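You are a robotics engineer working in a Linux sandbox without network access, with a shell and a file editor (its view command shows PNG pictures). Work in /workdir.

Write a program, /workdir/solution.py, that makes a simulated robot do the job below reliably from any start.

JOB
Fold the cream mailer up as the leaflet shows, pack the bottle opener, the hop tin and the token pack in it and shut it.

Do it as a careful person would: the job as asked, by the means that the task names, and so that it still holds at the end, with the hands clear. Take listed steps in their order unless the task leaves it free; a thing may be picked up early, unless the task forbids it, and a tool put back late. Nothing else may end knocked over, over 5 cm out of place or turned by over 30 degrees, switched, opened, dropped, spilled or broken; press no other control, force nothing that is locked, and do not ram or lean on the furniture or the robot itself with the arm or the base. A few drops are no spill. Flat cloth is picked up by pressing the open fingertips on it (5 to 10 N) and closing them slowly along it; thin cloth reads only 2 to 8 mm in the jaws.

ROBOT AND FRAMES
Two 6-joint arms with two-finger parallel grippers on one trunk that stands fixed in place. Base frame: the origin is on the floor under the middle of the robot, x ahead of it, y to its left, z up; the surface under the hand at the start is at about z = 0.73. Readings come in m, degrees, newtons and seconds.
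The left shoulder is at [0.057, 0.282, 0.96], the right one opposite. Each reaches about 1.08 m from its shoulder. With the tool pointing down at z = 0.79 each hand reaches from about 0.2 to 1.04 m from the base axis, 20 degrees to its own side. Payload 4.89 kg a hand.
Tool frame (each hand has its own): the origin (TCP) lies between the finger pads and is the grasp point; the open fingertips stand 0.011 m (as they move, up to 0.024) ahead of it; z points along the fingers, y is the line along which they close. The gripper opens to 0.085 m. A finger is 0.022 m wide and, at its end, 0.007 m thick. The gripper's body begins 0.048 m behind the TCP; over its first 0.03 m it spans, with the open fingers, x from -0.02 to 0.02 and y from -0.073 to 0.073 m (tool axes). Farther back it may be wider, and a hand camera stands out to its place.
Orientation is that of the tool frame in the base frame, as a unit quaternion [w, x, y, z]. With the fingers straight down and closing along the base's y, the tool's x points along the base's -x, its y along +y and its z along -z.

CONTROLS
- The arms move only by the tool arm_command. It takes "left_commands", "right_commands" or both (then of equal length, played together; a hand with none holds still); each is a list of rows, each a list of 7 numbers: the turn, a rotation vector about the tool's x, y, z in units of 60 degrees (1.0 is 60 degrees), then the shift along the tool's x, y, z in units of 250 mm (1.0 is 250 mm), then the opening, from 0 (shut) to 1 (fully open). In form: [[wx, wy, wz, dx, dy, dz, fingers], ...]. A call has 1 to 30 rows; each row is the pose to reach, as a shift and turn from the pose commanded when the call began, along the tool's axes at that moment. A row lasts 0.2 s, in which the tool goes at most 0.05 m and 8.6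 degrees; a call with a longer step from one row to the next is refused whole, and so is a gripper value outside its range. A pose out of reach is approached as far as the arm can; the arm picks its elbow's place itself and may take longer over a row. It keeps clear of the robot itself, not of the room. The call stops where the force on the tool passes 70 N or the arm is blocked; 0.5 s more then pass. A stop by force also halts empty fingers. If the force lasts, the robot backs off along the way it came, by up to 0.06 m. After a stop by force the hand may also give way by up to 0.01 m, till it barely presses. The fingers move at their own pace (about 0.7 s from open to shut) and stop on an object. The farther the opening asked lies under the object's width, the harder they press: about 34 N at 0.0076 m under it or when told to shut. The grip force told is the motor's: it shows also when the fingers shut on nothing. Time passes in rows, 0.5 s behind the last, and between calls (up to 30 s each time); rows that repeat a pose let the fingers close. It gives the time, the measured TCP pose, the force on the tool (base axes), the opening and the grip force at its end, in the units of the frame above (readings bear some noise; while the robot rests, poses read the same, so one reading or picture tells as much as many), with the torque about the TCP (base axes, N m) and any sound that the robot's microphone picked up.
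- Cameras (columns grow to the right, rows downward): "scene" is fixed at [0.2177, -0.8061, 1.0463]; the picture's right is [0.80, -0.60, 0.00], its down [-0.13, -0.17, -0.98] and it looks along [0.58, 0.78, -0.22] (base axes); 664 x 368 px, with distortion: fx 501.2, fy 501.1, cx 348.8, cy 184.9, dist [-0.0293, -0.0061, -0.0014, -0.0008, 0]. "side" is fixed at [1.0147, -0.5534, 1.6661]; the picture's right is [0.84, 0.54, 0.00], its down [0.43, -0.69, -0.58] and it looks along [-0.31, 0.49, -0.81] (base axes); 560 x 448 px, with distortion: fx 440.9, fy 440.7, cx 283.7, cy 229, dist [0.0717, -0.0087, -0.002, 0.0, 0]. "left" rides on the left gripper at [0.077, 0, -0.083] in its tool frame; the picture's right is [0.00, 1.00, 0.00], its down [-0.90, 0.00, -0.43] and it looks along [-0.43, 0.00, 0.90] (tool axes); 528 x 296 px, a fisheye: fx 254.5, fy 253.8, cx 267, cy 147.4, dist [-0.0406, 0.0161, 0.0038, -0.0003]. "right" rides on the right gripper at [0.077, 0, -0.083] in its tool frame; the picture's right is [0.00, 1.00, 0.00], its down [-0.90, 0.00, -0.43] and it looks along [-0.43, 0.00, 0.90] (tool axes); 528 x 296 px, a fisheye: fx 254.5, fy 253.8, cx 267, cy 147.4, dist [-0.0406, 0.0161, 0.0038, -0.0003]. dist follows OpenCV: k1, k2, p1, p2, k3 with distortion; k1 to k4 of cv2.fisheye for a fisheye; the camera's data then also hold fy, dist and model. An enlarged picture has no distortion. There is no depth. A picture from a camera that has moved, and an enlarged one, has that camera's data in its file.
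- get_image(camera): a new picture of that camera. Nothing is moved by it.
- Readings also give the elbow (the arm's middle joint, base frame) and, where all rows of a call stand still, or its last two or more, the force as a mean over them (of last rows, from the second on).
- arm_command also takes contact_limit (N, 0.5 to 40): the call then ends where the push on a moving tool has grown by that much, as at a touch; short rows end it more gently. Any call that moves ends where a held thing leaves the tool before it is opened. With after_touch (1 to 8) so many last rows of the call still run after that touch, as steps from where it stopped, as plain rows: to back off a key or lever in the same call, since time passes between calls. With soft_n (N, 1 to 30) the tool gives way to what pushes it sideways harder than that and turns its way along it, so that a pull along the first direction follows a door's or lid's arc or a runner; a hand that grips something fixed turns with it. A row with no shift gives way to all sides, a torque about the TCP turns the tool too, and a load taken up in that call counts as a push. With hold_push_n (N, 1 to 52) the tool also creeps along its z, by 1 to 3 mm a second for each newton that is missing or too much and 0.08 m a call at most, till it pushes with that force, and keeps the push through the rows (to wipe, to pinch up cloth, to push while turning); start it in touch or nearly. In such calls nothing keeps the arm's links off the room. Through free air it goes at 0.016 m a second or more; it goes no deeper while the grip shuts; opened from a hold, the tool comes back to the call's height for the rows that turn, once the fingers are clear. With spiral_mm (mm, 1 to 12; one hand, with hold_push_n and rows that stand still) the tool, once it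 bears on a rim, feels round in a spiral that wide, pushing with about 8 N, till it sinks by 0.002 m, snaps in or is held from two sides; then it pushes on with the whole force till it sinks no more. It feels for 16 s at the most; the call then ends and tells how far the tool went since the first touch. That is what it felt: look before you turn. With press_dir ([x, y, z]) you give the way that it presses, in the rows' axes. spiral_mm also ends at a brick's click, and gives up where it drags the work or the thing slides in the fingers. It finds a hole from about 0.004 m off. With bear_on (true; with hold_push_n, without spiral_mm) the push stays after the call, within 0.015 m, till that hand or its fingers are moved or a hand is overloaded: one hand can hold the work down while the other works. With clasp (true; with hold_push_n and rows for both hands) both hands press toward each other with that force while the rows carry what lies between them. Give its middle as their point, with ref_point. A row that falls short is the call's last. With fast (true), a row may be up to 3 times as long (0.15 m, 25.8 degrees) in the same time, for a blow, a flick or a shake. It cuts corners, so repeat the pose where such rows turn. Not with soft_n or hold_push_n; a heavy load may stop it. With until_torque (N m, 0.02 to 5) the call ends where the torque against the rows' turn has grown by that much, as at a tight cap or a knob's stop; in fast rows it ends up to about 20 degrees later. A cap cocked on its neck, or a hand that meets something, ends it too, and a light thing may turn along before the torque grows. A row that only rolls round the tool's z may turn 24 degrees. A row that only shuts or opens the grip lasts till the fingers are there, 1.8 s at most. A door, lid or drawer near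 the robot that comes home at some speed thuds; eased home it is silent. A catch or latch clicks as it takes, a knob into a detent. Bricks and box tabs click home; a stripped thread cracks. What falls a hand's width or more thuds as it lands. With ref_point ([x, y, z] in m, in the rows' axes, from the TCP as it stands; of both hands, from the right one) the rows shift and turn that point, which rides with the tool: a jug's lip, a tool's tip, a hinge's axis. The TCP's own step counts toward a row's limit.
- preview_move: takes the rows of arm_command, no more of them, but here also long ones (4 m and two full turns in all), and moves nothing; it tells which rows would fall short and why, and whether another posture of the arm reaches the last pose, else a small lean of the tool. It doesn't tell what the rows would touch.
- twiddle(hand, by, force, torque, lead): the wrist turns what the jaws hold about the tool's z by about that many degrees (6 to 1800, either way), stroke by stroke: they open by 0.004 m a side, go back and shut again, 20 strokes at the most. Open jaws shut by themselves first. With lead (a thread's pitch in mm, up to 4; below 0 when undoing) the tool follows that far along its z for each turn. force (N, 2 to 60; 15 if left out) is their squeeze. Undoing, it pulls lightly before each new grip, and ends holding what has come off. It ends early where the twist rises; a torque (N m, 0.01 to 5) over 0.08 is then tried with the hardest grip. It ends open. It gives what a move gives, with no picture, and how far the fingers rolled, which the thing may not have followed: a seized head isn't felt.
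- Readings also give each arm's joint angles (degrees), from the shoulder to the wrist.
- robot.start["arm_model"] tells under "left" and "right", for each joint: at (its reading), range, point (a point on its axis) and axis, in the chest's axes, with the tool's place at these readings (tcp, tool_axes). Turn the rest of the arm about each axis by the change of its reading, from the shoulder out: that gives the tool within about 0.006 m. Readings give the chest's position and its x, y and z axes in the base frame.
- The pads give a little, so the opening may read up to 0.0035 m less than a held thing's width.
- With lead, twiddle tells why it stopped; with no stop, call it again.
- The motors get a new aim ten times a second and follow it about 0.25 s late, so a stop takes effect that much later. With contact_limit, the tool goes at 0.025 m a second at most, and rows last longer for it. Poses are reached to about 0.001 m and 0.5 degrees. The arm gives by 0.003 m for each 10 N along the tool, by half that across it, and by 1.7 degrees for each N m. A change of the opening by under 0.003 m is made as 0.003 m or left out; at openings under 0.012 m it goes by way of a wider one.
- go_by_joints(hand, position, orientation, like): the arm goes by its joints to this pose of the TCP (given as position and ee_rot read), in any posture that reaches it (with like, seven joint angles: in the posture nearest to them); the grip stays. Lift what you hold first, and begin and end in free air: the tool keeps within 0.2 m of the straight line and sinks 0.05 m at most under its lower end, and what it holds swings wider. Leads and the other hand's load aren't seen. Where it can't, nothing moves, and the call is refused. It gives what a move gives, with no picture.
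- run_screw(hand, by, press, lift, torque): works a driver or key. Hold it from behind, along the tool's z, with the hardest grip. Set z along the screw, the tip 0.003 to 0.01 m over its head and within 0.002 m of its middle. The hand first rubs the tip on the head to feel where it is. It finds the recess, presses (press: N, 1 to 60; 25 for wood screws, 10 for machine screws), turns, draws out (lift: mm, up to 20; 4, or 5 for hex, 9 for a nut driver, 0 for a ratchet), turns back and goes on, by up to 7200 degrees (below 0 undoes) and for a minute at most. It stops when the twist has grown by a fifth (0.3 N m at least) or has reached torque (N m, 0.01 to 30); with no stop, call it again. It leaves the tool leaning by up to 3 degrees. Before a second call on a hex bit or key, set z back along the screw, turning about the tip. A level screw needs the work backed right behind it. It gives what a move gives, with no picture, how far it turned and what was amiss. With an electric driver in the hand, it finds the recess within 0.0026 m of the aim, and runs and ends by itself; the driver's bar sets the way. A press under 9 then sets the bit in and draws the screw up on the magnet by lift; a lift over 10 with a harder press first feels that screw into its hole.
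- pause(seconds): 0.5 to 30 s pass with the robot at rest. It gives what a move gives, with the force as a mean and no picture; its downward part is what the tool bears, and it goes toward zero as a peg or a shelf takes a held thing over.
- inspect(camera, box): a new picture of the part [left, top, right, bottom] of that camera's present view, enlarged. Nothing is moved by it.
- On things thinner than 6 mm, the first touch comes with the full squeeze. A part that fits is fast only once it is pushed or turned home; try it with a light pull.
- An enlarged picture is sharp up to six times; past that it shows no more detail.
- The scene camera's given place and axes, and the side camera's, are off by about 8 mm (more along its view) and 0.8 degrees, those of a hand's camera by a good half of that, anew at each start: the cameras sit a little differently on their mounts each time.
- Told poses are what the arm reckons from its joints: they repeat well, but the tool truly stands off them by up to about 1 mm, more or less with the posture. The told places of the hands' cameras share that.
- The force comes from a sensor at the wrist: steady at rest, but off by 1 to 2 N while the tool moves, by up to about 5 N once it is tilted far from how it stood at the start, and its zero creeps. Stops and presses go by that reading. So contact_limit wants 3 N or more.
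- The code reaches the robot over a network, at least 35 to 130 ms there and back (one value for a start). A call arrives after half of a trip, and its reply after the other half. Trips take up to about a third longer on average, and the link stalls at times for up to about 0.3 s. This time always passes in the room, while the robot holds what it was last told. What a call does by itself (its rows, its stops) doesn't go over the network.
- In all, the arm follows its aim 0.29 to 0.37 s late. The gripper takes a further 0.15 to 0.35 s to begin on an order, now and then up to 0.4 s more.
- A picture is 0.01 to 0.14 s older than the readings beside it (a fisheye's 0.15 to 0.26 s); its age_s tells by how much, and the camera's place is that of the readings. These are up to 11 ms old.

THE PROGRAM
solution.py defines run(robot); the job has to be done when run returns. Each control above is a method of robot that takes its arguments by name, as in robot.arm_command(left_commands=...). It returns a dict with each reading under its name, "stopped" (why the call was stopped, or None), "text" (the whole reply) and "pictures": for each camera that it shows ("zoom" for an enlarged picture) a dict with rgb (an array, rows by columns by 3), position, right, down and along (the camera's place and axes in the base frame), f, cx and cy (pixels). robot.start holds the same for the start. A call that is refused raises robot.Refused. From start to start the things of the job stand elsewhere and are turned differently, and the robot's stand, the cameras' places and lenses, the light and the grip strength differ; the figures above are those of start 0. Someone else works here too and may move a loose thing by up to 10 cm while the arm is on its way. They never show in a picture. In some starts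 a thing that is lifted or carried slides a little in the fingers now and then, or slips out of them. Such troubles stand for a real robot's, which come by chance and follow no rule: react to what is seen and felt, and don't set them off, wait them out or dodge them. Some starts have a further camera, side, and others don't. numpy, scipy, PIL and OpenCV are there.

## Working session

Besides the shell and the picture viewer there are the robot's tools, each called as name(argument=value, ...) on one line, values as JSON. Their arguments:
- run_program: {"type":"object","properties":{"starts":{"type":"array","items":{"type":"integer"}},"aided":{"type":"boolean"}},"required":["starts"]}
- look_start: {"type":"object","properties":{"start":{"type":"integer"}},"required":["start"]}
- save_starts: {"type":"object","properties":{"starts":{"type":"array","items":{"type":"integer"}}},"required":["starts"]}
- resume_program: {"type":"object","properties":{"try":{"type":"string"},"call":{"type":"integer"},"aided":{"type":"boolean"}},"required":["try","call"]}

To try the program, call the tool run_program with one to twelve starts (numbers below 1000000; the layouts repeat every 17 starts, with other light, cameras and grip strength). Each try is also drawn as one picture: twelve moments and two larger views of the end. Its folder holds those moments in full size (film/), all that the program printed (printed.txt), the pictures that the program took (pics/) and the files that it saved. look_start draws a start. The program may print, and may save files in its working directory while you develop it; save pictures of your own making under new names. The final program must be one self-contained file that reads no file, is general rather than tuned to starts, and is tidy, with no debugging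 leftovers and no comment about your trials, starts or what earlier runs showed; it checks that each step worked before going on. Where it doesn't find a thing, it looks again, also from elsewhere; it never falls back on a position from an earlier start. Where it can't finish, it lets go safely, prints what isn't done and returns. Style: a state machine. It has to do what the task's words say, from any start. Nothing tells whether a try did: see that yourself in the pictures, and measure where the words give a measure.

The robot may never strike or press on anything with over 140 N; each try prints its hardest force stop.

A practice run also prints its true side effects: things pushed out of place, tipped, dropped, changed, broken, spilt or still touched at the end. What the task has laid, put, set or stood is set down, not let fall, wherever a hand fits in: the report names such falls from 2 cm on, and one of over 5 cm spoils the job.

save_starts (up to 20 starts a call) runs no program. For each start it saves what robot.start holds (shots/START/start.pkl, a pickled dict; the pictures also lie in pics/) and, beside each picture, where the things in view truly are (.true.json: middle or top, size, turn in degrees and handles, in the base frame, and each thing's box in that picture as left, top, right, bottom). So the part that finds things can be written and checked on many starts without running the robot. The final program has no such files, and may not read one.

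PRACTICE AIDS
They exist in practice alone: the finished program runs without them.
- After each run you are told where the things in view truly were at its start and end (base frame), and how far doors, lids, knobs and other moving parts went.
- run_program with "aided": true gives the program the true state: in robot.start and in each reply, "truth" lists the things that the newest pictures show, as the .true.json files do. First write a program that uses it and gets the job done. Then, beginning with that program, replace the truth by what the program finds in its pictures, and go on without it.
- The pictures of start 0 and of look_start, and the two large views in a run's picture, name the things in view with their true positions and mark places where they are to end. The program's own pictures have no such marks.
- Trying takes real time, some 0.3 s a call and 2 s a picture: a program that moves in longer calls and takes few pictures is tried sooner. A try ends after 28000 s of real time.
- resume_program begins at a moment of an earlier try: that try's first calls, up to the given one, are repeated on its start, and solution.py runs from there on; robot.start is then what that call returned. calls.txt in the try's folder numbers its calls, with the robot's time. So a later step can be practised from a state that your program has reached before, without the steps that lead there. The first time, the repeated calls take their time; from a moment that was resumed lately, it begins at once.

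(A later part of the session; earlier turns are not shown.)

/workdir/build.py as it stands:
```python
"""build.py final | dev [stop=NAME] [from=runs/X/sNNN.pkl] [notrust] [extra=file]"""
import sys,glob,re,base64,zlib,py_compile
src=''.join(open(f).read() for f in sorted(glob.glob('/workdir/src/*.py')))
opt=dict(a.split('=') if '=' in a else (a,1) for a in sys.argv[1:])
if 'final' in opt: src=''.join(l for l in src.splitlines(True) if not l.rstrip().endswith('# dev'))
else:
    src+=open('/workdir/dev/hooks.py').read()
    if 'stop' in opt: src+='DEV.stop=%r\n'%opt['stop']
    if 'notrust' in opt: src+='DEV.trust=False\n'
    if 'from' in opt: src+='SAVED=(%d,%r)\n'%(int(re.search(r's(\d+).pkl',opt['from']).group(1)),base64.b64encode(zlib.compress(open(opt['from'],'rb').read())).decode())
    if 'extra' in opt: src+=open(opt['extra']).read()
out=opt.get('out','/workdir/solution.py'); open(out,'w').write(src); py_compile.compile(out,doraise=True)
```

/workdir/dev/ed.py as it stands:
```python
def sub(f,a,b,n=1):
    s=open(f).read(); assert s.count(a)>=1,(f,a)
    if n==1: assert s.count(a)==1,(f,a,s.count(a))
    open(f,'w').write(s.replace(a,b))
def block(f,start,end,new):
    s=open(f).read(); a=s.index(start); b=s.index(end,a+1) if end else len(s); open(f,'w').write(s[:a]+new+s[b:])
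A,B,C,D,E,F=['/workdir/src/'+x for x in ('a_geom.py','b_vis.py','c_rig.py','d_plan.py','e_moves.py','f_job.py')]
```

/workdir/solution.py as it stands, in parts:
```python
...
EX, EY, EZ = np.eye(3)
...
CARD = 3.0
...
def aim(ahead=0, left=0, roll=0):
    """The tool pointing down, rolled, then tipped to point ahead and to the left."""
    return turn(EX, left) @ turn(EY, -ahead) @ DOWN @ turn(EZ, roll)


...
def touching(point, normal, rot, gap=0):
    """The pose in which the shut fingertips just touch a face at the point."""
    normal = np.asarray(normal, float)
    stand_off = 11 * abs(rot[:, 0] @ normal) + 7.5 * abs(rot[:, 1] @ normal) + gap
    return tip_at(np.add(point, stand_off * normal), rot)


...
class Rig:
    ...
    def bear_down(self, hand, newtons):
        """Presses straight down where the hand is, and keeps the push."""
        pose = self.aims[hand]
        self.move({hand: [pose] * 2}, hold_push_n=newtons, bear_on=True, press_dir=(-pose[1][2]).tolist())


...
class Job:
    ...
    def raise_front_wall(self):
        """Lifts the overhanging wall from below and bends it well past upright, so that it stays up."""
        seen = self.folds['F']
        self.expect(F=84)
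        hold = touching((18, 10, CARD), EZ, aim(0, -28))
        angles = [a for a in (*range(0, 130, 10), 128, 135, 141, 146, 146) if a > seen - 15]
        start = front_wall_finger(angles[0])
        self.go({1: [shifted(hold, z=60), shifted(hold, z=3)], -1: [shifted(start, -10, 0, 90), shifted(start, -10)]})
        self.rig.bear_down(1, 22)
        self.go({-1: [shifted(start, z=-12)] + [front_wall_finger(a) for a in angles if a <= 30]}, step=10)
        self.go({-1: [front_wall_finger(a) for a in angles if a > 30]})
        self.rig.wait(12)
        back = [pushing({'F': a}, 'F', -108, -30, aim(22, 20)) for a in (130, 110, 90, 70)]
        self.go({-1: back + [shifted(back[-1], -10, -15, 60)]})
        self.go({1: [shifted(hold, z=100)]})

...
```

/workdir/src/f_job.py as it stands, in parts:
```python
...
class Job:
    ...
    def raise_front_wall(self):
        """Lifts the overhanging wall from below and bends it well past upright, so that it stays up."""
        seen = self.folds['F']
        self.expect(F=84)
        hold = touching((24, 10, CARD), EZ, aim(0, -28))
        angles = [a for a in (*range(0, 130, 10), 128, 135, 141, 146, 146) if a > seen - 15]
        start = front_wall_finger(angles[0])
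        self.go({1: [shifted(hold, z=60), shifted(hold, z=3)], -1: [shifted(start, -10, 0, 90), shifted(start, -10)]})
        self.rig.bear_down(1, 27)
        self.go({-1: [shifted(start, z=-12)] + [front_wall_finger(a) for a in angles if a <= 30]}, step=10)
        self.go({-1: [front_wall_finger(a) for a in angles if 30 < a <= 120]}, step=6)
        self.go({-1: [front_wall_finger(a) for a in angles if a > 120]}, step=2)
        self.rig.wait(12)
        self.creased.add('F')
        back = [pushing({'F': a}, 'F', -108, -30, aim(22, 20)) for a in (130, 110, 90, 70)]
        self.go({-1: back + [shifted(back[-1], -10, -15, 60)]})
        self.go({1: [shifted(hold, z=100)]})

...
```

```bash
cd /workdir && python3 - <<'EOF'
exec(open('/workdir/dev/ed.py').read())
sub(F,"hold = touching((24, 10, CARD), EZ, aim(0, -28))","hold = touching((18, 10, CARD), EZ, aim(0, -28))")
sub(F,"self.rig.bear_down(1, 27)","self.rig.bear_down(1, 22)")
EOF
python3 build.py final; diff final_041.py solution.py; cat src/d_plan.py
```

```text
933c933
<         self.flap_creased = False
---
>         self.creased = set()
976c976
<             if folds['F'] < STANDING:
---
>             if folds['F'] < STANDING or 'F' not in self.creased:
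978c978
<             if folds['B'] < STANDING:
---
>             if folds['B'] < STANDING or 'B' not in self.creased:
991c991
<             if not self.flap_creased:
---
>             if 'flap' not in self.creased:
1182,1183c1182,1184
<         self.rig.move(fingers([seen], 5, 1))
<         self.rig.move(fingers([seen] + frames[1:] + frames[-1:], 1, 1), step=20)
---
>         skim = max(0.5 - 0.1 * self.attempt, 0.2)
>         self.rig.move(fingers([seen], 5, skim))
>         self.rig.move(fingers([seen] + frames[1:] + frames[-1:], 2, skim), step=8)
1199c1200,1201
<         self.go({-1: [front_wall_finger(a) for a in angles if a > 30]})
---
>         self.go({-1: [front_wall_finger(a) for a in angles if 30 < a <= 120]}, step=6)
>         self.go({-1: [front_wall_finger(a) for a in angles if a > 120]}, step=2)
1200a1203
>         self.creased.add('F')
1235a1239
>         self.creased.add('B')
1451c1455
<         self.flap_creased = True
---
>         self.creased.add('flap')


# ---------------------------------------------------------------------------------------------
# Room on the table
# ---------------------------------------------------------------------------------------------

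OVERHANG = 38
ITEM_MARGIN = 12
SIDE_ROOM = [Slab([(-50, -400), (65, -400), (65, 400), (-50, 400)])]
LID_ROOM = [Slab([(170, -280), (330, -280), (330, 0), (170, 0)])]


def work_place(table, frame):
    """Where the box is folded up: square to the robot, wholly on the table and clear of the trunk."""
    return Frame(max(frame.x, table.edge + 115, 555), frame.y, 0)


def route(start, goal, pivot=None):
    """Closely spaced frames from start to goal; with a pivot, the blank turns there about its middle."""
    yaw = wrap(start.yaw)
    stops = [(start.x, start.y, yaw)]
    if pivot is not None:
        stops += [(*(pivot - 55 * turn(EZ, a)[:2, 0]), a) for a in np.linspace(yaw, 0, int(abs(yaw) / 6) + 2)]
    stops = np.array(stops + [(goal.x, goal.y, 0)])
    frames = [Frame(*stops[0])]
    for a, b in zip(stops, stops[1:]):
        count = int(np.abs((b - a) / (25, 25, 6.1)).max()) + 1
        frames += [Frame(*place) for place in np.linspace(a, b, count + 1)[1:]]
    return frames


def room_to_fold(table, frames):
    """The cells that the card and the hands sweep from the flat blank's route on."""
    grid, goal = table.grid, frames[-1]
    return (grid.covered(MAILER.values(), frames) | grid.covered(LID_ROOM, [goal])
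            | grid.covered(SIDE_ROOM, [work_place(table, goal)]))


def plan_route(table, start, items, goal=None):
    """The way of the flat blank to a goal at the table's near edge that keeps clear of what stands about."""
    grid = table.grid
    near_obstacles = grid.distance(table.obstacles) < 25
    near_items = [grid.distance(grid.covered(item.model.values(), [item.frame])) < ITEM_MARGIN for item in items]
    x = max(table.edge + 124.5 - OVERHANG, 444)
    rightmost = max(table.right + 360, 375 - x)
    plans = []
    for y in [goal.y] if goal else np.arange(rightmost, max(table.left - 360, rightmost + 1), 15):
        pivots = [np.array([table.edge + inset, y]) for inset in (200, 225)]
        for pivot in [None] * int(abs(wrap(start.yaw)) < 25) + pivots:
            frames = route(start, Frame(x, y, 0), pivot)
            swept = room_to_fold(table, frames[1:])
            cost = (10 * (swept & near_obstacles).sum() + 25 * sum((swept & cells).any() for cells in near_items)
                    + abs(y) * 0.3 + 1.5 * len(frames) + 60 * (pivot is not None))
            plans.append((cost, frames))
    return min(plans, key=lambda plan: plan[0])[1]


def notch_finger(notch, roll, gap, z):
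    """The shut fingers in a notch (signs of its X and Y) between an outer wall and an ear of the flat blank."""
    rot = aim(roll=roll)
    return tip_at((*np.multiply(notch, np.abs(rot[:2, :2]) @ (11, 7.5) + gap + (63.5, 157)), z), rot)


def plan_stroke(table, frames):
    """The notches in which two fingers can take the blank farthest along the frames.

    Opposite notches turn it; once it lies nearly square, the two far ones draw it toward the robot.
    Returns the frames covered, each hand's notch and the fingers' roll.
    """
    pairs = [({1: (x, y), -1: (-x, -y)}, 0) for x in (-1, 1) for y in (1, -1)]
    if max(abs(frame.yaw) for frame in frames) < 15 and frames[0].x > frames[-1].x - 10:
        pairs.append(({hand: (1, hand) for hand in HAND}, 5))
    strokes = []
    for notches, bonus in pairs:
        count, stretch = 0, 0
        for frame in frames:
            poses = {hand: frame(notch_finger(notches[hand], 0, 0, 0)) for hand in HAND}
            spare = min(spare_reach(hand, pose) for hand, pose in poses.items())
            left, right = poses[1][0], poses[-1][0]
            if left[1] - right[1] < 120 or min(left[0], right[0]) < table.edge + 5 or spare < -115:
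                break
            count, stretch = count + 1, max(stretch, -spare)
        middle = (frames[0].yaw + frames[max(count - 1, 0)].yaw) / 2
        strokes.append((count + bonus - stretch / 10, frames[:count], notches, 90 * round(middle / 90)))
    return max(strokes, key=lambda stroke: (len(stroke[1]) > 1, stroke[0]))[1:]


def parking_place(table, needed, item, others, hand, middle):
    """The nearest free spot for an item on its hand's side of the table."""
    grid = table.grid
    radius = max(np.hypot(*slab.corners.T).max() for slab in item.model.values())
    taken = needed | ~table.top
    for other in others:
        taken |= grid.distance(grid.covered(other.model.values(), [other.frame])) < 15
    room = np.minimum(grid.distance(taken), grid.distance(table.obstacles) - 45) - radius
    cost = np.hypot(grid.x - item.frame.x, grid.y - item.frame.y) + 50 * np.maximum(35 - room, 0)
    reach = np.hypot(grid.x - arm_foot(hand)[0], grid.y - arm_foot(hand)[1])
    cost[((grid.y - middle) * hand < 0) | (reach > 830) | (room < 5)] = np.inf
    k = np.unravel_index(cost.argmin(), cost.shape)
    if np.isinf(cost[k]):
        raise Setback('no free spot on the table')
    return np.array([grid.x[k], grid.y[k]])
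```

```bash
cd /workdir && sed -n 1,225p src/f_job.py
```

```text
# ---------------------------------------------------------------------------------------------
# The job
# ---------------------------------------------------------------------------------------------

STANDING = 70
CREASED = 87
SHUT = 87
TRIES = {'align_blank': 14, 'clear_away': 5, 'pack': 4, 'crease_wing': 4}


class Job:
    """A state machine: after each state the hands draw back and look, and what they see picks the next."""

    def __init__(self, robot):
        self.rig = Rig(robot)
        self.mailer = self.table = self.route = self.frame = None
        self.items, self.packed = {}, {}
        self.latched = set()
        self.touched = []
        self.creased = set()
        self.tries = Counter()
        self.attempt = 0

    @property
    def folds(self):
        return self.mailer.state

    def run(self):
        while True:
            try:
                state, *arguments = step = self.next_state()
                if state is None:
                    print('The mailer is folded, packed and shut.')
                    return
                self.attempt = self.tries[step]
                self.tries[step] += 1
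                if self.attempt >= TRIES.get(state.__name__, 3):
                    break
                state(*arguments)
            except Setback as setback:
                print(f'{state.__name__} {arguments}: {setback}')
                self.retreat()
            if not self.look():
                break
        print('Not done:', ', '.join(self.left_to_do()))

    def next_state(self):
        """The first step of the job that the last look does not show as done."""
        if self.mailer is None:
            return (self.survey,)
        folds = self.folds
        if folds['lid'] < 20:
            for name in ITEMS:
                if name not in self.items and name not in self.packed:
                    return self.search_for, name
            if folds['F'] < 25:
                self.route = plan_route(self.table, self.frame, self.items.values(), self.route and self.route[-1])
            for name in self.items:
                if self.in_the_way(name):
                    return self.clear_away, name
            if folds['F'] < 25 and not self.aligned():
                return (self.align_blank,)
            if folds['F'] < STANDING or 'F' not in self.creased:
                return (self.raise_front_wall,)
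            if folds['B'] < STANDING or 'B' not in self.creased:
                return (self.raise_back_wall,)
            for side in (-1, 1):
                if side not in self.latched and self.open_ears(side):
                    return self.fold_ears, side
            for side in (1, -1):
                if side not in self.latched:
                    return self.roll_side_wall, side
            for name in ITEMS:
                if name not in self.packed:
                    return self.pack, name
                if self.push_needed(name):
                    return self.push_home, name
            if 'flap' not in self.creased:
                return (self.crease_flap,)
            for side in (1, -1):
                if folds['w' + SIDE[side]] < CREASED:
                    return self.crease_wing, side
        return (self.shut_lid if folds['lid'] < SHUT else None,)

    def left_to_do(self):
        steps = ['folding the mailer'] * (len(self.latched) < 2)
        return steps + [f'packing the {name}' for name in ITEMS if name not in self.packed] + ['shutting the lid']

    def aligned(self):
        frame, goal = self.mailer.frame, self.route[-1]
        return -15 < frame.x - goal.x < 13 and abs(frame.y - goal.y) < 18 and abs(wrap(frame.yaw)) < 7

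    def open_ears(self, side):
        return [wall for wall in 'FB' if self.folds['e' + wall + SIDE[side]] < STANDING]

    def room_needed(self):
        """The cells of the table that the card and the hands will still sweep."""
        if self.folds['B'] < STANDING:
            return room_to_fold(self.table, self.route if self.folds['F'] < 25 else [self.mailer.frame])
        return self.table.grid.covered(SIDE_ROOM * (len(self.latched) < 2), [work_place(self.table, self.frame)])

    def in_the_way(self, name):
        """Whether an item hinders the folding, or lies too far off to be taken from straight above."""
        grid, item = self.table.grid, self.items[name]
        distance = grid.distance(self.room_needed())[grid.covered(item.model.values(), [item.frame])]
        return (distance.min(initial=np.inf) < ITEM_MARGIN - 5
                or spare_reach(self.hand_for(name), shifted(self.grip_on(name)[1], z=30)) < 20)

    # Moving and looking -------------------------------------------------------------------------

    def go(self, paths, **options):
        """Leads the hands along paths given in the mailer's frame."""
        return self.rig.move({hand: [self.frame(pose) for pose in path] for hand, path in paths.items()}, **options)

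    def views_from(self, poses):
        self.rig.move({hand: [within_reach(hand, pose)] * 3 for hand, pose in poses.items()})
        return self.rig.views(poses)

    def overview(self, shift=0):
        """Views of the near and the far part of the table."""
        return [view for x, y, ahead in ((470, 260, 0), (690, 300, 10))
                for view in self.views_from({hand: (np.array([x + shift, (y + shift) * hand, 1150]), aim(ahead), 0)
                                             for hand in HAND})]

    def expect(self, **folds):
        """Notes the folds that a state is about to work on, with the angles they should end at."""
        self.touched += folds
        self.folds.update(folds)

    def look(self):
        """Finds the mailer, its folds and the items again. Tells whether it could."""
        for attempt in range(3):
            if self.mailer is None:
                return True
            flat = self.folds['F'] < STANDING
            x, y, _ = self.mailer.frame.point((40 * flat, 0, 0))
            stand = Frame(x - 25 * attempt, y, 0)
            try:
                views = self.views_from({hand: stand(looking(hand, 235 + 35 * flat + 60 * attempt)) for hand in HAND})
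                standing = [wall for wall in 'FB' if self.folds[wall] > 25 and self.folds['lid'] < 20]
                self.mailer = track(self.mailer, views, list(dict.fromkeys(standing + self.touched)))
            except Setback as setback:
                print('look:', setback)
                continue
            self.frame, self.touched = self.mailer.frame, []
            self.note_items(views)
            return True
        return False

    def note_items(self, views):
        """Follows the items on the table and in the box, as far as the views show them."""
        grid, open_table = self.table.grid, self.open_table(views)
        for name, known in self.items.items():
            near = np.hypot(grid.x - known.frame.x, grid.y - known.frame.y) < 150
            item = find_item(name, views, grid, open_table & near)
            if item and np.linalg.norm(item.frame.origin - known.frame.origin) > 20:
                self.items[name] = item
        if len(self.latched) < 2 or self.folds['lid'] > 20:
            return
        grid = Grid(self.frame.origin[:2] - 150, self.frame.origin[:2] + 150, 3.0)
        inside = grid.covered([INTERIOR], [self.frame])
        for name in ITEMS:
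            if name not in self.items:
                item = find_item(name, views, grid, inside, CARD, PACKING[name].heading)
                if item:
                    self.packed[name] = item

    def open_table(self, views):
        """The cells of the table's top that neither the mailer nor anything else covers."""
        grid = self.table.grid
        points = self.frame.local(np.c_[grid.x.ravel(), grid.y.ravel(), np.full(grid.x.size, TABLE + 10)])
        hidden = np.all([self.mailer.hidden(points, view) for view in views], 0).reshape(grid.x.shape)
        return self.table.top & ~self.table.obstacles & ~hidden

    def retreat(self):
        """Sets down or lets go of what the hands hold, and draws them out of the work."""
        rig = self.rig
        try:
            if rig.load:
                hand, rig.load = rig.load, None
                if rig.gap(hand) > rig.aims[hand][2] + 3:
                    place, rot, opening = rig.aims[hand]
                    rig.move({hand: [(np.array([*place[:2], TABLE + 20]), rot, opening)]}, contact_limit=6)
            for hand in HAND:
                if rig.gap(hand) > max(1.5, rig.aims[hand][2] + 1):
                    rig.move({hand: [opened(rig.aims[hand], min(85, rig.gap(hand) + 14))]})
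            paths = {}
            for hand, (place, rot, opening) in rig.aims.items():
                back = place - 80 * rot[:, 2]
                paths[hand] = [within_reach(hand, (back, rot, opening))]
                if self.frame:
                    x, y, z = self.frame.local(back)
                    out = self.frame.point((x, hand * max(hand * y, 290), max(z, 170)))
                    paths[hand] += [(out, rot, opening)] * bool(x > 40 and self.folds['B'] > 20)
            rig.move(paths)
        except Setback as setback:
            print('retreat:', setback)

    # States: getting ready ----------------------------------------------------------------------

    def survey(self):
        """Finds the blank, the table and the items, and learns how the cameras sit."""
        cameras = self.rig.cameras = {hand: Camera() for hand in HAND}
        views = self.overview(35 * self.attempt)
        for view in views[:2]:
            view.learn_table_colour()
        blank = find_blank(views)
        x, y, _ = blank.frame.point((55, 0, 0))
        views += self.views_from({
            hand: (np.array([min(x, 720), y + 170 * hand, 1060]), aim(0, -12 * hand, 80 * hand), 0) for hand in HAND})
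        blank.fit(views, windows=(9, 7, 5, 3, 2, 2), mounts=[camera.mount for camera in cameras.values()])
        if min(blank.support(views[:2]), blank.support(views[-2:])) < 0.5:
            raise Setback('the flat mailer is not in sight')
        self.mailer, self.frame, self.table = blank, blank.frame, Table(views, blank)
        self.folds.update({name: 0.0 for name in MAILER if name != 'base'})
        for name in ITEMS:
            item = find_item(name, views, self.table.grid, self.open_table(views))
            if item:
                self.items[name] = item

    def search_for(self, name):
        views = self.overview(35 * self.attempt - 35)
        item = find_item(name, views, self.table.grid, self.open_table(views))
```

```bash
cd /workdir && sed -n 330,600p src/f_job.py; cat src/c_rig.py
```

```text
        self.go({-1: [pushing({'B': a}, 'B', 110, -10, steep) for a in (135, 115)] + [tip_at((150, -10, 60), steep)]},
                step=30)
        self.go({-1: [tip_at((150, -270, 130), steep), aside(-1)], 1: [shifted(corner_hold, -20, 30, 130)]})

    def pinch(self, hand, y):
        """Takes the front wall between the jaws, while the other hand goes to wait beside the box."""
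        wide = pinching(hand, self.folds['F'], 42, y)
        self.go({hand: [shifted(wide, z=85), wide], -hand: [aside(-hand)]})
        self.go({hand: [opened(wide, 0)]})
        if not 1.5 < self.rig.gap(hand) < 5:
            raise Setback('the jaws missed the front wall')

    def slide_box(self, hand, x, grip):
        """Squares the pinched box to the robot, that far from it."""
        self.frame = Frame(x, self.frame.y, 0)
        self.folds.update(x=x, yaw=0.0)
        self.go({hand: [grip]}, step=15, swing=4)

    def hold_box(self, hand):
        """Holds the box by its front wall at its work place."""
        self.pinch(hand, 45 * hand)
        self.slide_box(hand, work_place(self.table, self.frame).x, pinching(hand, 88, 0, 45 * hand))

    def release_box(self, hand):
        self.go({hand: [pinching(hand, 88, 30, 45 * hand)]})
        self.go({hand: [shifted(pinching(hand, 88, 30, 45 * hand), z=85)]})

    def fold_ears(self, side):
        """Sweeps the ears of one side far into the box; they spring back to a right angle."""
        walls = self.open_ears(side)
        self.expect(**{'e' + wall + SIDE[side]: 84 for wall in walls})
        self.hold_box(-side)
        self.go({side: [shifted(ear_finger(side, 'F', 88, 0, 6), 0, 75 * side, 90)]})
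        for wall in walls:
            standing, start, deepest = (88, -20, 146) if wall == 'F' else (self.folds['B'], -58, 152)

            def finger(angle, gap=0):
                return ear_finger(side, wall, standing, angle, gap)

            sweep = (start / 2, 0, 15, 30, 50, 70, 90, 110, 125, 138, deepest, deepest)
            approach = [shifted(finger(0, 6), y=75 * side), shifted(finger(start, 6), y=45 * side), finger(start, 6)]
            self.go({side: approach + [finger(a) for a in sweep]})
            self.rig.wait(3 + 4 * self.attempt)
            self.go({side: [finger(a) for a in (130, 110, 90, 70)] + [shifted(finger(70), y=75 * side)]})
        self.go({side: [aside(side)]})
        self.release_box(-side)

    def roll_side_wall(self, side):
        """Raises a side, rolls its inner wall over the ears and presses the tabs into their slots."""
        holder, first = -side, not self.latched
        self.expect(**side_folds(side, 90, 85, 95))
        self.hold_box(holder)
        if first:
            self.straighten_back_wall(side)
        low = touching((-10, 226 * side, 2), EZ, aim(0, -45 * side))
        tipped = swung(pinching(holder, 80 if first else 88, 0, 45 * holder), EX, side * (6 if first else 7),
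                       (0, holder * (200 if first else 103), 0))
        self.go({side: [shifted(low, 0, 45 * side, 110)]})
        self.go({side: [shifted(low, 0, 35 * side, 60), shifted(low, y=30 * side)], holder: [tipped]}, swing=6)
        self.go({side: [low]}, step=15)
        self.go({holder: [pinching(holder, 89, 0, 45 * holder)], side: [side_lifter(side, 17)]}, step=20, swing=4)
        if self.rig.force(holder)[2] > 12:
            raise Setback('the front wall slid in the jaws')
        self.go({side: [side_lifter(side, a) for a in (25, 35, 45)]
                 + [side_pusher(side, a) for a in (55, 65, 75, 85, 90)]
                 + [side_pusher(side, 90, a) for a in (15, 30)]})
        self.go({side: [side_roller(side, rolled, lean, 60, y) for rolled, lean, y in (
            *[(30, 45, 213)] * 3, (45, 42, 213), (60, 38, 215), (75, 32, 218), (90, 25, 220), (102, 18, 222),
            (115, 12, 224))]})
        grip = self.squeeze_side(side)
        self.go({side: [shifted(grip, z=-5)] * 2})
        self.go({side: [shifted(opened(grip, 30), z=-5)]})
        top = touching((-10, 97 * side, 67), EZ, aim())
        self.go({side: [shifted(opened(grip, 30), z=70)] + [shifted(top, z=25)] * 5 + [shifted(top, z=2)]})
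        for depth in (7, 10):
            self.go({side: [shifted(top, z=-depth)] * 3}, step=4)
            if self.rig.clicks >= 2:
                break
        else:
            raise Setback('the tabs did not click home')
        self.latched.add(side)
        self.rig.clicks, self.touched = 0, []
        self.folds.update(side_folds(side, 90, 85, 95), **{'e' + wall + SIDE[side]: 90 for wall in 'FB'})
        self.go({side: [shifted(top, z=40), aside(side)]})
        self.release_box(holder)

    def squeeze_side(self, side):
        """Shuts the jaws in stages till the inner wall lies flat on the ears; returns that grip."""
        grip = opened(side_roller(side, 180, 0), 0)
        for _ in range(3):
            for rolled in (135, 150, 165, 180):
                self.go({side: [side_roller(side, rolled, 0)] * 2})
                if np.linalg.norm(self.rig.force(side)) > 30:
                    raise Setback('the inner wall jams')
            self.go({side: [grip]})
            if self.rig.gap(side) < 11.5:
                return grip
            self.go({side: [opened(grip, 36)]})
        raise Setback('the inner wall does not lie flat')

    def straighten_back_wall(self, side):
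        """Pushes the lid's wing till the back wall is upright, so that the ears clear the wall's top."""
        def finger(angle):
            return pushing({'B': angle}, 'w' + SIDE[side], 200, 130 * side, aim(-10, -45 * side))

        self.go({side: [shifted(finger(68), y=70 * side)] + [finger(a) for a in (68, 80, 86, 91, 91)]})
        self.go({side: [finger(80), shifted(finger(80), y=60 * side)]})

    # States: packing ----------------------------------------------------------------------------

    def hand_for(self, name):
        return 1 if self.items[name].frame.y > (self.route[-1] if self.folds['F'] < 25 else self.frame).y else -1

    def grip_on(self, name):
        """The roll on the item that keeps the hand's camera nearest to the robot, and that grip."""
        item, packing = self.items[name], PACKING[name]
        if SYMMETRY[name] < 90:
            item.state['yaw'] = 0.0
        roll = min(packing.rolls, key=lambda roll: abs(wrap(roll - item.frame.yaw)))
        return roll, item.frame(packing.grip(roll))

    def spot(self, hand, name):
        """Looks at an item from close above; tells how far it lies from where it was thought to."""
        above = shifted(opened(self.grip_on(name)[1], 0), z=135)
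        known = self.items.pop(name).frame.origin[:2]
        for shift in ((0, 0, 0), (0, 70 * hand, 20), (-60, 40 * hand, 40)):
            views = self.views_from({hand: shifted(above, *shift)})
            item = find_item(name, views, Grid(known - 160, known + 160, 3.0))
            if item:
                self.items[name] = item
                return np.linalg.norm(item.frame.origin[:2] - known)
        raise Setback('it is no longer there')

    def pick_up(self, hand, name):
        """Shuts the jaws on an item on the table; returns the grip."""
        width = PACKING[name].width
        if self.folds['B'] > 25:
            self.go({hand: [aside(hand)], -hand: [aside(-hand)]})
        if self.spot(hand, name) > 15:
            self.spot(hand, name)
        grip = within_reach(hand, opened(self.grip_on(name)[1], min(85, width + 28)), 30)
        self.rig.move({hand: [within_reach(hand, shifted(grip, z=100))] * 3 + [shifted(grip, z=22)]})
        if self.rig.move({hand: [grip]}, contact_limit=6):
            raise Setback('a finger came down on something')
        grip = opened(grip, width - 8)
        self.rig.move({hand: [grip]})
        if abs(self.rig.gap(hand) - width) > 4.5:
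            raise Setback('the jaws missed it')
        self.rig.load = hand
        return grip

    def set_down(self, hand, grip, clearance):
        """Lowers what the hand holds till it touches, opens the jaws by the clearance and lifts them."""
        rig = self.rig
        if rig.gap(hand) < grip[2] + 3:
            raise Setback('it slipped out of the jaws')
        rig.move({hand: [shifted(grip, z=-1)]}, contact_limit=5)
        log('   set down %.1f' % (rig.position(hand)[2] - grip[0][2]))  # dev
        free = opened(rig.aims[hand], min(85, grip[2] + 8 + clearance))
        rig.load = None
        rig.move({hand: [free]})
        rig.move({hand: [shifted(free, *(-100 * free[1][:, 2]))]})

    def pack(self, name):
        """Carries an item in front of the upright lid and sets it down in the box."""
        hand, packing = self.hand_for(name), PACKING[name]
        grip = self.pick_up(hand, name)
        roll = self.grip_on(name)[0] - packing.heading if name == 'bottle opener' else 0
        rot = aim(*packing.lean, wrap(roll))
        height = CARD + 4 + packing.width / 2 * abs(rot[2, 1])
        down = opened(tip_at((*packing.spot, height), rot, packing.width), grip[2])
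        beside = shifted(down, -45 - packing.spot[0], 270 * hand - packing.spot[1], 82)
        del self.items[name]
        self.rig.move({hand: [shifted(grip, z=28)]})
        self.go({hand: [(beside[0], DOWN, grip[2]), beside, shifted(down, -25, 0, 82), shifted(down, z=75),
                        shifted(down, z=24)]}, step=35)
        self.set_down(hand, self.frame(down), 6)
        self.go({hand: [shifted(aside(hand), y=-100 * hand)]})

    def push_needed(self, name):
        """How far the item packed last is still to be pushed to leave room for the next."""
        if list(self.packed)[-1] != name or self.tries[self.push_home, name] >= 2:
            return 0
        x, y, _ = self.frame.local(self.packed[name].frame.origin)
        distance = {'bottle opener': 37 - x, 'hop tin': 58 - y}.get(name, 0)
        return distance if distance > 3.5 else 0

    def push_home(self, name):
        """Pushes the opener back toward the lid, or the tin toward the left wall."""
        item, distance = self.packed[name], self.push_needed(name)
        x, y, _ = self.frame.local(item.frame.origin)
        if name == 'bottle opener':
            way = EX
            start, end = (tip_at((x - 26.5 + travel, y - 10, CARD + 5), turn(EZ, -5.7) @ aim(lean), 62)
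                          for travel, lean in ((-7, 0), (distance, 8)))
        else:
            way = EY
            start, end = (touching((x, y - 27 + travel, CARD + 4), -EY, aim(), 4.5) for travel in (-6, distance))
        self.go({1: [shifted(start, -15, 0, 110), shifted(start, z=90), shifted(start, z=22)], -1: [aside(-1)]})
        if self.go({1: [start]}, contact_limit=6):
            raise Setback('a finger came down on something')
        self.go({1: [end, end]}, step=8)
        self.go({1: [shifted(end, *(-5 * way)), shifted(end, *(-5 * way - 110 * end[1][:, 2]))]})

    # States: shutting ---------------------------------------------------------------------------

    def crease_flap(self):
        standing = self.folds['B']
        self.folds['flap'] = 38
        self.hold_box(-1)
        wide = flap_grip(standing, 0, 45)
        self.go({1: [shifted(wide, 0, 90, 25), shifted(wide, 0, 70, 25), wide]})
        self.go({1: [flap_grip(standing, 0, 0)]})
        if not 1.5 < self.rig.gap(1) < 5:
            raise Setback('the jaws missed the flap')
        self.go({1: [flap_grip(standing, a, 0) for a in (*np.linspace(8, 85, 11), *np.linspace(77, 47, 5))]})
        self.creased.add('flap')
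        self.go({1: [flap_grip(standing, 47, 20)]})
        self.go({1: [shifted(flap_grip(standing, 47, 20), 0, 130, 10), aside(1)]})
        self.release_box(-1)

    def crease_wing(self, side):
        """Squeezes a wing almost flat onto the lid; it springs back to a little over a right angle."""
        self.expect(**{'w' + SIDE[side]: 92})
        behind = wing_grip(side, 0, 48, 80, opening=60, gap=15)
        sweep = [wing_grip(side, angle, out, standing, lid, 60) for angle, out, standing, lid in (
            (0, 48, 85, 0), (12, 48, 91, 3), (28, 48, 92, 4), (45, 48, 92, 4), (60, 47, 92, 3), (75, 46, 91, 2),
            (90, 44, 89, 0), (105, 42, 87, 0), (120, 39, 86, 0), (132, 36, 86, 0))]
        self.hold_box(-side)
        self.go({side: [shifted(behind, -60, 80 * side, 30), shifted(behind, 0, 45 * side, 15), behind] + sweep})
        self.go({side: [wing_grip(side, a, 34, 86) for a in (142, 142, 152, 152, 163, 163)]})
        self.rig.wait(2 + 5 * self.attempt)
        self.go({side: sweep[-1:] * 3 + sweep[-2:4:-1] + [shifted(sweep[5], 0, 80 * side, 20), aside(side)]})
        self.release_box(-side)

    def shut_lid(self):
        """Brings the lid down with the flap tucked under it, the other hand backing the box, and presses it shut."""
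        seen = self.folds['lid']
        self.expect(lid=91)
        self.folds['flap'] = 89
        backing = pushing({'B': 90}, 'B', 110, 75, aim(-14, -58), -1.5)
        over = astride_lid(0, 42, -10, 48, 75)
        self.go({1: [aside(1), shifted(backing, 25, 170, 60), shifted(backing, 20, 0, 5)],
                 -1: [shifted(over, -20, -200, 50)]})
        self.go({1: [backing] * 2}, step=10)
        if seen < 75:
            self.go({-1: [shifted(over, z=35), over]})
            self.go({-1: [astride_lid(*stage, 75) for stage in (
                (4, 55, -10, 48), (12, 66, -10, 48), (22, 74, -8, 47), (32, 82, -4, 46), (32, 82, -4, 46))]}, step=15)
            for stage in ((42, 90, 2, 44), (48, 100, 10, 41), (53, 110, 17, 39), (58, 118, 22, 37),
                          (63, 116, 24, 37), (68, 112, 25, 37)):
                self.go({-1: [astride_lid(*stage)] * 2}, step=15)
                self.check_lid_yields()
            self.go({-1: [on_lid(69, 20)] * 2})
            for lid, lean in ((74, 15), (80, 10), (85, 5), (89, 3)):
                self.go({-1: [on_lid(lid, lean)]}, step=8)
                self.check_lid_yields()
            self.go({-1: [shifted(on_lid(89, 3), z=40)]})
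        presses = [pushing({'B': 90, 'lid': a}, 'lid', 228, 0, aim(10)) for a in (70, 78, 84, 88, 90, 92, 92)]
        self.go({-1: [shifted(presses[0], z=10)] * 3 + presses})
        self.rig.wait(3)
        self.go({-1: [shifted(presses[-1], z=100)],
                 1: [shifted(backing, 20, 0, 10), shifted(backing, 20, 170, 100), aside(1)]})

    def check_lid_yields(self):
        if np.linalg.norm(self.rig.force(-1)) > 18:
            raise Setback('the lid meets something')


def run(robot):
    Job(robot).run()


# ---------------------------------------------------------------------------------------------
# The robot
# ---------------------------------------------------------------------------------------------

def rotation_vector(start, end):
    """The turn from one orientation to another, in degrees about the first one's axes."""
    return np.degrees(Rotation.from_matrix(start.T @ end).as_rotvec())


class Rig:
    """The two arms, driven along poses in the base frame, and their cameras."""

    def __init__(self, robot):
        self.robot, self.reading = robot, robot.start
        self.cameras = {hand: Camera() for hand in HAND}
        self.aims = {hand: (self.position(hand), self.rotation(hand), min(85, self.gap(hand))) for hand in HAND}
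        self.adrift = set(HAND)
        self.clicks = 0
        self.load = None

    def position(self, hand):
        return np.array(self.reading[HAND[hand] + '_position']) * 1000

    def rotation(self, hand):
        return Rotation.from_quat(np.roll(self.reading[HAND[hand] + '_ee_rot'], -1)).as_matrix()

    def force(self, hand):
        return np.array(self.reading[HAND[hand] + '_contact_force'], float)

    def gap(self, hand):
        return self.reading[HAND[hand] + '_opening'] * 1000

    def tip_height(self, hand):
        """How high the lowest corner of the fingertips stands over the table."""
        pose = self.position(hand), self.rotation(hand), self.gap(hand)
        return pose[0][2] + pose[1][2, 2] * tip_reach(pose[2]) - tip_dip(pose) - TABLE

    def call(self, control, **arguments):
        try:
            reply = getattr(self.robot, control)(**arguments)
        except self.robot.Refused as refusal:
            raise Setback(f'{control} was refused: {refusal}')
        if 'left_position' in reply:
            self.reading = reply
        self.clicks += str(reply.get('heard')).count('click')
        return reply

    def views(self, hands=HAND):
        return [View(self.call('get_image', camera=HAND[hand])['pictures'][HAND[hand]], self.cameras[hand])
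                for hand in hands]

    def wait(self, seconds):
        self.call('pause', seconds=seconds)

    def rows(self, paths, step, swing):
        """Cuts the hands' paths into rows of one length that are short enough."""
        rows = {hand: [self.aims[hand]] for hand in paths}
        for k in range(max(map(len, paths.values()))):
            legs = {hand: (rows[hand][-1], path[min(k, len(path) - 1)]) for hand, path in paths.items()}
            shifts = [np.linalg.norm(b[0] - a[0]) / step for a, b in legs.values()]
            turns = [np.linalg.norm(rotation_vector(a[1], b[1])) / swing for a, b in legs.values()]
            count = int(np.ceil(max(1, *shifts, *turns)))
            for hand, (a, b) in legs.items():
                rows[hand] += [(a[0] + (b[0] - a[0]) * part, a[1] @ turn(rotation_vector(a[1], b[1]), part), b[2])
                               for part in np.arange(1, count + 1) / count]
        return {hand: path[1:] for hand, path in rows.items()}

    def move(self, paths, step=48, swing=8.3, **options):
        """Leads each hand through its poses. Tells whether a touch, where one is watched for, ended the move."""
        restarts = 0
        while all(paths.values()):
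            rows = self.rows(paths, step, swing)
            commands = {}
            for hand, path in rows.items():
                place, rot, _ = self.aims[hand]
                commands[HAND[hand] + '_commands'] = [
                    np.r_[rotation_vector(rot, pose[1]) / 60, (pose[0] - place) @ rot / 250, pose[2] / 85].tolist()
                    for pose in path[:30]]
            reply = self.call('arm_command', **commands, **options)
            stop, short = reply['stopped'], 'out of reach' in reply['text']
            row = re.search(r'row (\d+)', stop or '')
            done = int(row.group(1)) if row else 30
            astray = bool(stop or short or 'hold_push_n' in options)
            for hand, path in rows.items():
                self.aims[hand] = path[:done][-1]
                if astray or hand in self.adrift:
                    self.aims[hand] = self.position(hand), self.rotation(hand), self.aims[hand][2]
            self.adrift = (self.adrift | set(HAND if stop else rows)) if astray else self.adrift - set(rows)
            if short:
                raise Setback('a pose was out of reach')
            if stop and 'left the tool' in stop and self.load is None and restarts < 5:
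                restarts, done = restarts + 1, done - 1
            elif stop and 'contact_limit' in options and 'left the tool' not in stop:
                return True
            elif stop:
                raise Setback(stop)
            paths = {hand: path[done:] for hand, path in rows.items()}
        return False

    def bear_down(self, hand, newtons):
        """Presses straight down where the hand is, and keeps the push."""
        pose = self.aims[hand]
        self.move({hand: [pose] * 2}, hold_push_n=newtons, bear_on=True, press_dir=(-pose[1][2]).tolist())
```

```bash
cd /workdir && python3 build.py final && cp solution.py final_052.py && awk 'length>120' solution.py | wc -l && grep -n "log(\|# dev\|pickle\|open(" solution.py | head; python3 -m pyflakes solution.py 2>&1 | head; wc -l solution.py
```

```text
0
243:        self.colour = np.log(cv2.GaussianBlur(picture['rgb'].astype(np.float32), (0, 0), 0.6) + 10)
python3.13: No module named pyflakes
1509 solution.py
```

run_program(starts=[374,375,376,377,378,379,380,381,382,390])

```text
start 374: the program ran to its end; ended at 631 s after 321 calls; force stops 0; side effects: none; picture: runs/052_start374/film.png
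truly, at the start (base frame, m): cream mailer middle [0.806, -0.091, 0.731], turned 43.0 degrees; bottle opener middle [0.862, 0.229, 0.739], turned -94.0 degrees; cream mailer inside top [0.803, -0.088, 0.733], turned 43.0 degrees; hop tin middle [0.66, 0.359, 0.739], turned -175.0 degrees; token pack middle [0.735, -0.421, 0.739], turned 179.0 degrees; cream mailer left front ear middle [0.774, -0.245, 0.731], turned to -0.0 degrees (shut 90.0, open 0.0); cream mailer left inner wall middle [0.656, -0.229, 0.731], turned to 0.0 degrees (shut 90.0, open 0.0); cream mailer left wall top middle [0.681, -0.206, 0.731], turned to 0.0 degrees (shut 90.0, open 0.0); cream mailer left outer wall middle [0.707, -0.183, 0.731], turned to 0.0 degrees (shut 90.0, open 0.0); cream mailer front wall middle [0.869, -0.16, 0.731], turned to 0.0 degrees (shut 90.0, open 0.0); cream mailer left back ear middle [0.65, -0.11, 0.731], turned to 0.0 degrees (shut 90.0, open 0.0); cream mailer tuck flap middle [0.622, 0.109, 0.731], turned to -0.0 degrees (shut 90.0, open 0.0); cream mailer back wall middle [0.743, -0.023, 0.731], turned to -0.0 degrees (shut 90.0, open 0.0); cream mailer lid middle [0.681, 0.045, 0.731], turned to -0.0 degrees (shut 90.0, open 0.0); cream mailer right lid wing middle [0.766, 0.123, 0.731], turned to 0.0 degrees (shut 90.0, open 0.0); cream mailer left lid wing middle [0.596, -0.033, 0.731], turned to 0.0 degrees (shut 90.0, open 0.0)
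truly, at the end (base frame, m): cream mailer middle [0.61, -0.093, 0.731], turned -89.0 degrees; bottle opener middle [0.649, -0.094, 0.742], turned -90.0 degrees; cream mailer inside top [0.614, -0.093, 0.733], turned -89.0 degrees; hop tin middle [0.592, -0.034, 0.742], turned -170.0 degrees; token pack middle [0.594, -0.121, 0.742], turned 90.0 degrees; cream mailer left wall top middle [0.609, 0.007, 0.794], turned to 92.8 degrees (shut 90.0, open 0.0); cream mailer right wall top middle [0.611, -0.193, 0.795], turned to 88.0 degrees (shut 90.0, open 0.0); cream mailer left front ear middle [0.574, 0.007, 0.762], turned to 89.5 degrees (shut 90.0, open 0.0); cream mailer right front ear middle [0.576, -0.194, 0.762], turned to 89.5 degrees (shut 90.0, open 0.0); cream mailer left lid wing middle [0.609, -0.002, 0.769], turned to 90.9 degrees (shut 90.0, open 0.0); cream mailer right lid wing middle [0.611, -0.185, 0.769], turned to 90.3 degrees (shut 90.0, open 0.0); cream mailer left outer wall middle [0.609, 0.01, 0.763], turned to 89.6 degrees (shut 90.0, open 0.0); cream mailer right outer wall middle [0.611, -0.197, 0.763], turned to 89.6 degrees (shut 90.0, open 0.0); cream mailer left inner wall middle [0.609, 0.003, 0.763], turned to 86.6 degrees (shut 90.0, open 0.0); cream mailer right inner wall middle [0.611, -0.19, 0.764], turned to 91.4 degrees (shut 90.0, open 0.0); cream mailer left back ear middle [0.642, 0.007, 0.761], turned to 89.6 degrees (shut 90.0, open 0.0)
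truly, parts that move: cream mailer left front ear turns from 90 (shut) to 0 (open) degrees: -0 at the start, -14.1 to 146.2 on the way, 89.5 at the end; cream mailer left inner wall turns from 90 (shut) to 0 (open) degrees: 0 at the start, 0 to 108.8 on the way, 86.6 at the end; cream mailer left wall top turns from 90 (shut) to 0 (open) degrees: 0 at the start, -0.2 to 99.3 on the way, 92.8 at the end; cream mailer left outer wall turns from 90 (shut) to 0 (open) degrees: 0 at the start, -0.1 to 90.4 on the way, 89.6 at the end; cream mailer front wall turns from 90 (shut) to 0 (open) degrees: 0 at the start, -0.4 to 141.6 on the way, 89.2 at the end; cream mailer left back ear turns from 90 (shut) to 0 (open) degrees: 0 at the start, -49.2 to 148.2 on the way, 89.6 at the end; cream mailer tuck flap turns from 90 (shut) to 0 (open) degrees: -0 at the start, -0 to 116 on the way, 88.5 at the end; cream mailer back wall turns from 90 (shut) to 0 (open) degrees: -0 at the start, -0.5 to 153.3 on the way, 91.1 at the end
The mailer is folded, packed and shut.

start 375: the program ran to its end; ended at 533 s after 272 calls; force stops 0; side effects: none; picture: runs/052_start375/film.png
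truly, at the start (base frame, m): cream mailer middle [0.666, 0.11, 0.731], turned -88.0 degrees; bottle opener middle [0.716, 0.437, 0.739], turned 91.0 degrees; cream mailer inside top [0.67, 0.11, 0.733], turned -88.0 degrees; hop tin middle [0.805, 0.394, 0.739], turned -58.0 degrees; token pack middle [0.705, -0.196, 0.739], turned -145.0 degrees; cream mailer right front ear middle [0.578, -0.02, 0.731], turned to -0.0 degrees (shut 90.0, open 0.0); cream mailer right inner wall middle [0.672, -0.095, 0.731], turned to 0.0 degrees (shut 90.0, open 0.0); cream mailer right wall top middle [0.671, -0.06, 0.731], turned to 0.0 degrees (shut 90.0, open 0.0); cream mailer right outer wall middle [0.67, -0.025, 0.731], turned to 0.0 degrees (shut 90.0, open 0.0); cream mailer left front ear middle [0.57, 0.234, 0.731], turned to -0.0 degrees (shut 90.0, open 0.0); cream mailer left inner wall middle [0.66, 0.314, 0.731], turned to 0.0 degrees (shut 90.0, open 0.0); cream mailer left wall top middle [0.661, 0.279, 0.731], turned to 0.0 degrees (shut 90.0, open 0.0); cream mailer front wall middle [0.573, 0.107, 0.731], turned to 0.0 degrees (shut 90.0, open 0.0); cream mailer left outer wall middle [0.662, 0.245, 0.731], turned to 0.0 degrees (shut 90.0, open 0.0); cream mailer right back ear middle [0.761, -0.015, 0.731], turned to 0.0 degrees (shut 90.0, open 0.0); cream mailer left back ear middle [0.754, 0.24, 0.731], turned to 0.0 degrees (shut 90.0, open 0.0)
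truly, at the end (base frame, m): cream mailer middle [0.618, 0.002, 0.731], turned -90.0 degrees; bottle opener middle [0.656, 0.004, 0.742], turned -90.0 degrees; cream mailer inside top [0.622, 0.002, 0.733], turned -90.0 degrees; hop tin middle [0.6, 0.059, 0.742], turned -61.0 degrees; token pack middle [0.598, -0.025, 0.742], turned -90.0 degrees; cream mailer left wall top middle [0.617, 0.102, 0.795], turned to 88.8 degrees (shut 90.0, open 0.0); cream mailer right wall top middle [0.618, -0.099, 0.795], turned to 89.3 degrees (shut 90.0, open 0.0); cream mailer left front ear middle [0.582, 0.101, 0.762], turned to 89.5 degrees (shut 90.0, open 0.0); cream mailer right front ear middle [0.584, -0.099, 0.762], turned to 89.5 degrees (shut 90.0, open 0.0); cream mailer left lid wing middle [0.617, 0.093, 0.769], turned to 91.3 degrees (shut 90.0, open 0.0); cream mailer right lid wing middle [0.619, -0.09, 0.769], turned to 90.7 degrees (shut 90.0, open 0.0); cream mailer left outer wall middle [0.617, 0.105, 0.763], turned to 89.6 degrees (shut 90.0, open 0.0); cream mailer right outer wall middle [0.618, -0.102, 0.763], turned to 89.6 degrees (shut 90.0, open 0.0); cream mailer left inner wall middle [0.617, 0.098, 0.764], turned to 90.5 degrees (shut 90.0, open 0.0); cream mailer right inner wall middle [0.618, -0.095, 0.764], turned to 90.1 degrees (shut 90.0, open 0.0); cream mailer left back ear middle [0.65, 0.102, 0.761], turned to 89.6 degrees (shut 90.0, open 0.0)
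truly, parts that move: cream mailer right front ear turns from 90 (shut) to 0 (open) degrees: -0 at the start, -11.1 to 144.7 on the way, 89.5 at the end; cream mailer right inner wall turns from 90 (shut) to 0 (open) degrees: 0 at the start, 0 to 109 on the way, 90.1 at the end; cream mailer right wall top turns from 90 (shut) to 0 (open) degrees: 0 at the start, 0 to 99.6 on the way, 89.3 at the end; cream mailer right outer wall turns from 90 (shut) to 0 (open) degrees: 0 at the start, 0 to 90.4 on the way, 89.6 at the end; cream mailer left front ear turns from 90 (shut) to 0 (open) degrees: -0 at the start, -11.1 to 141.9 on the way, 89.5 at the end; cream mailer left inner wall turns from 90 (shut) to 0 (open) degrees: 0 at the start, 0 to 106.4 on the way, 90.5 at the end; cream mailer left wall top turns from 90 (shut) to 0 (open) degrees: 0 at the start, -0.3 to 98.5 on the way, 88.8 at the end; cream mailer front wall turns from 90 (shut) to 0 (open) degrees: 0 at the start, 0 to 140.2 on the way, 89.2 at the end
The mailer is folded, packed and shut.

start 376: the program ran to its end; ended at 486 s after 264 calls; force stops 0; side effects: none; picture: runs/052_start376/film.png
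truly, at the start (base frame, m): cream mailer middle [0.74, 0.153, 0.731], turned 63.0 degrees; bottle opener middle [0.65, 0.462, 0.739], turned -67.0 degrees; cream mailer inside top [0.736, 0.155, 0.733], turned 63.0 degrees; hop tin middle [0.837, 0.443, 0.739], turned -170.0 degrees; token pack middle [0.97, -0.199, 0.739], turned -109.0 degrees; cream mailer right lid wing middle [0.626, 0.339, 0.731], turned to 0.0 degrees (shut 90.0, open 0.0); cream mailer right back ear middle [0.715, 0.308, 0.731], turned to 0.0 degrees (shut 90.0, open 0.0); cream mailer right inner wall middle [0.831, 0.336, 0.731], turned to 0.0 degrees (shut 90.0, open 0.0); cream mailer tuck flap middle [0.496, 0.275, 0.731], turned to -0.0 degrees (shut 90.0, open 0.0); cream mailer right wall top middle [0.816, 0.305, 0.731], turned to 0.0 degrees (shut 90.0, open 0.0); cream mailer lid middle [0.575, 0.235, 0.731], turned to -0.0 degrees (shut 90.0, open 0.0); cream mailer right outer wall middle [0.8, 0.274, 0.731], turned to 0.0 degrees (shut 90.0, open 0.0); cream mailer left inner wall middle [0.649, -0.03, 0.731], turned to 0.0 degrees (shut 90.0, open 0.0); cream mailer left wall top middle [0.664, 0.001, 0.731], turned to 0.0 degrees (shut 90.0, open 0.0); cream mailer back wall middle [0.657, 0.195, 0.731], turned to -0.0 degrees (shut 90.0, open 0.0); cream mailer left outer wall middle [0.68, 0.032, 0.731], turned to 0.0 degrees (shut 90.0, open 0.0)
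truly, at the end (base frame, m): cream mailer middle [0.665, -0.024, 0.731], turned -90.0 degrees; bottle opener middle [0.703, -0.024, 0.742], turned -90.0 degrees; cream mailer inside top [0.669, -0.024, 0.733], turned -90.0 degrees; hop tin middle [0.623, 0.141, 0.739], turned -170.0 degrees; token pack middle [0.886, -0.386, 0.739], turned -109.0 degrees; cream mailer right lid wing middle [0.727, -0.139, 0.855], turned to 0.1 degrees (shut 90.0, open 0.0); cream mailer left lid wing middle [0.727, 0.092, 0.855], turned to 0.7 degrees (shut 90.0, open 0.0); cream mailer right wall top middle [0.665, -0.124, 0.795], turned to 89.4 degrees (shut 90.0, open 0.0); cream mailer tuck flap middle [0.728, -0.024, 0.942], turned to 0.3 degrees (shut 90.0, open 0.0); cream mailer left wall top middle [0.665, 0.076, 0.795], turned to 88.1 degrees (shut 90.0, open 0.0); cream mailer right front ear middle [0.63, -0.124, 0.762], turned to 89.5 degrees (shut 90.0, open 0.0); cream mailer left front ear middle [0.631, 0.076, 0.762], turned to 89.5 degrees (shut 90.0, open 0.0); cream mailer right outer wall middle [0.665, -0.127, 0.763], turned to 89.6 degrees (shut 90.0, open 0.0); cream mailer left outer wall middle [0.665, 0.08, 0.763], turned to 89.6 degrees (shut 90.0, open 0.0); cream mailer right inner wall middle [0.665, -0.12, 0.764], turned to 89.9 degrees (shut 90.0, open 0.0); cream mailer left inner wall middle [0.665, 0.073, 0.764], turned to 91.3 degrees (shut 90.0, open 0.0)
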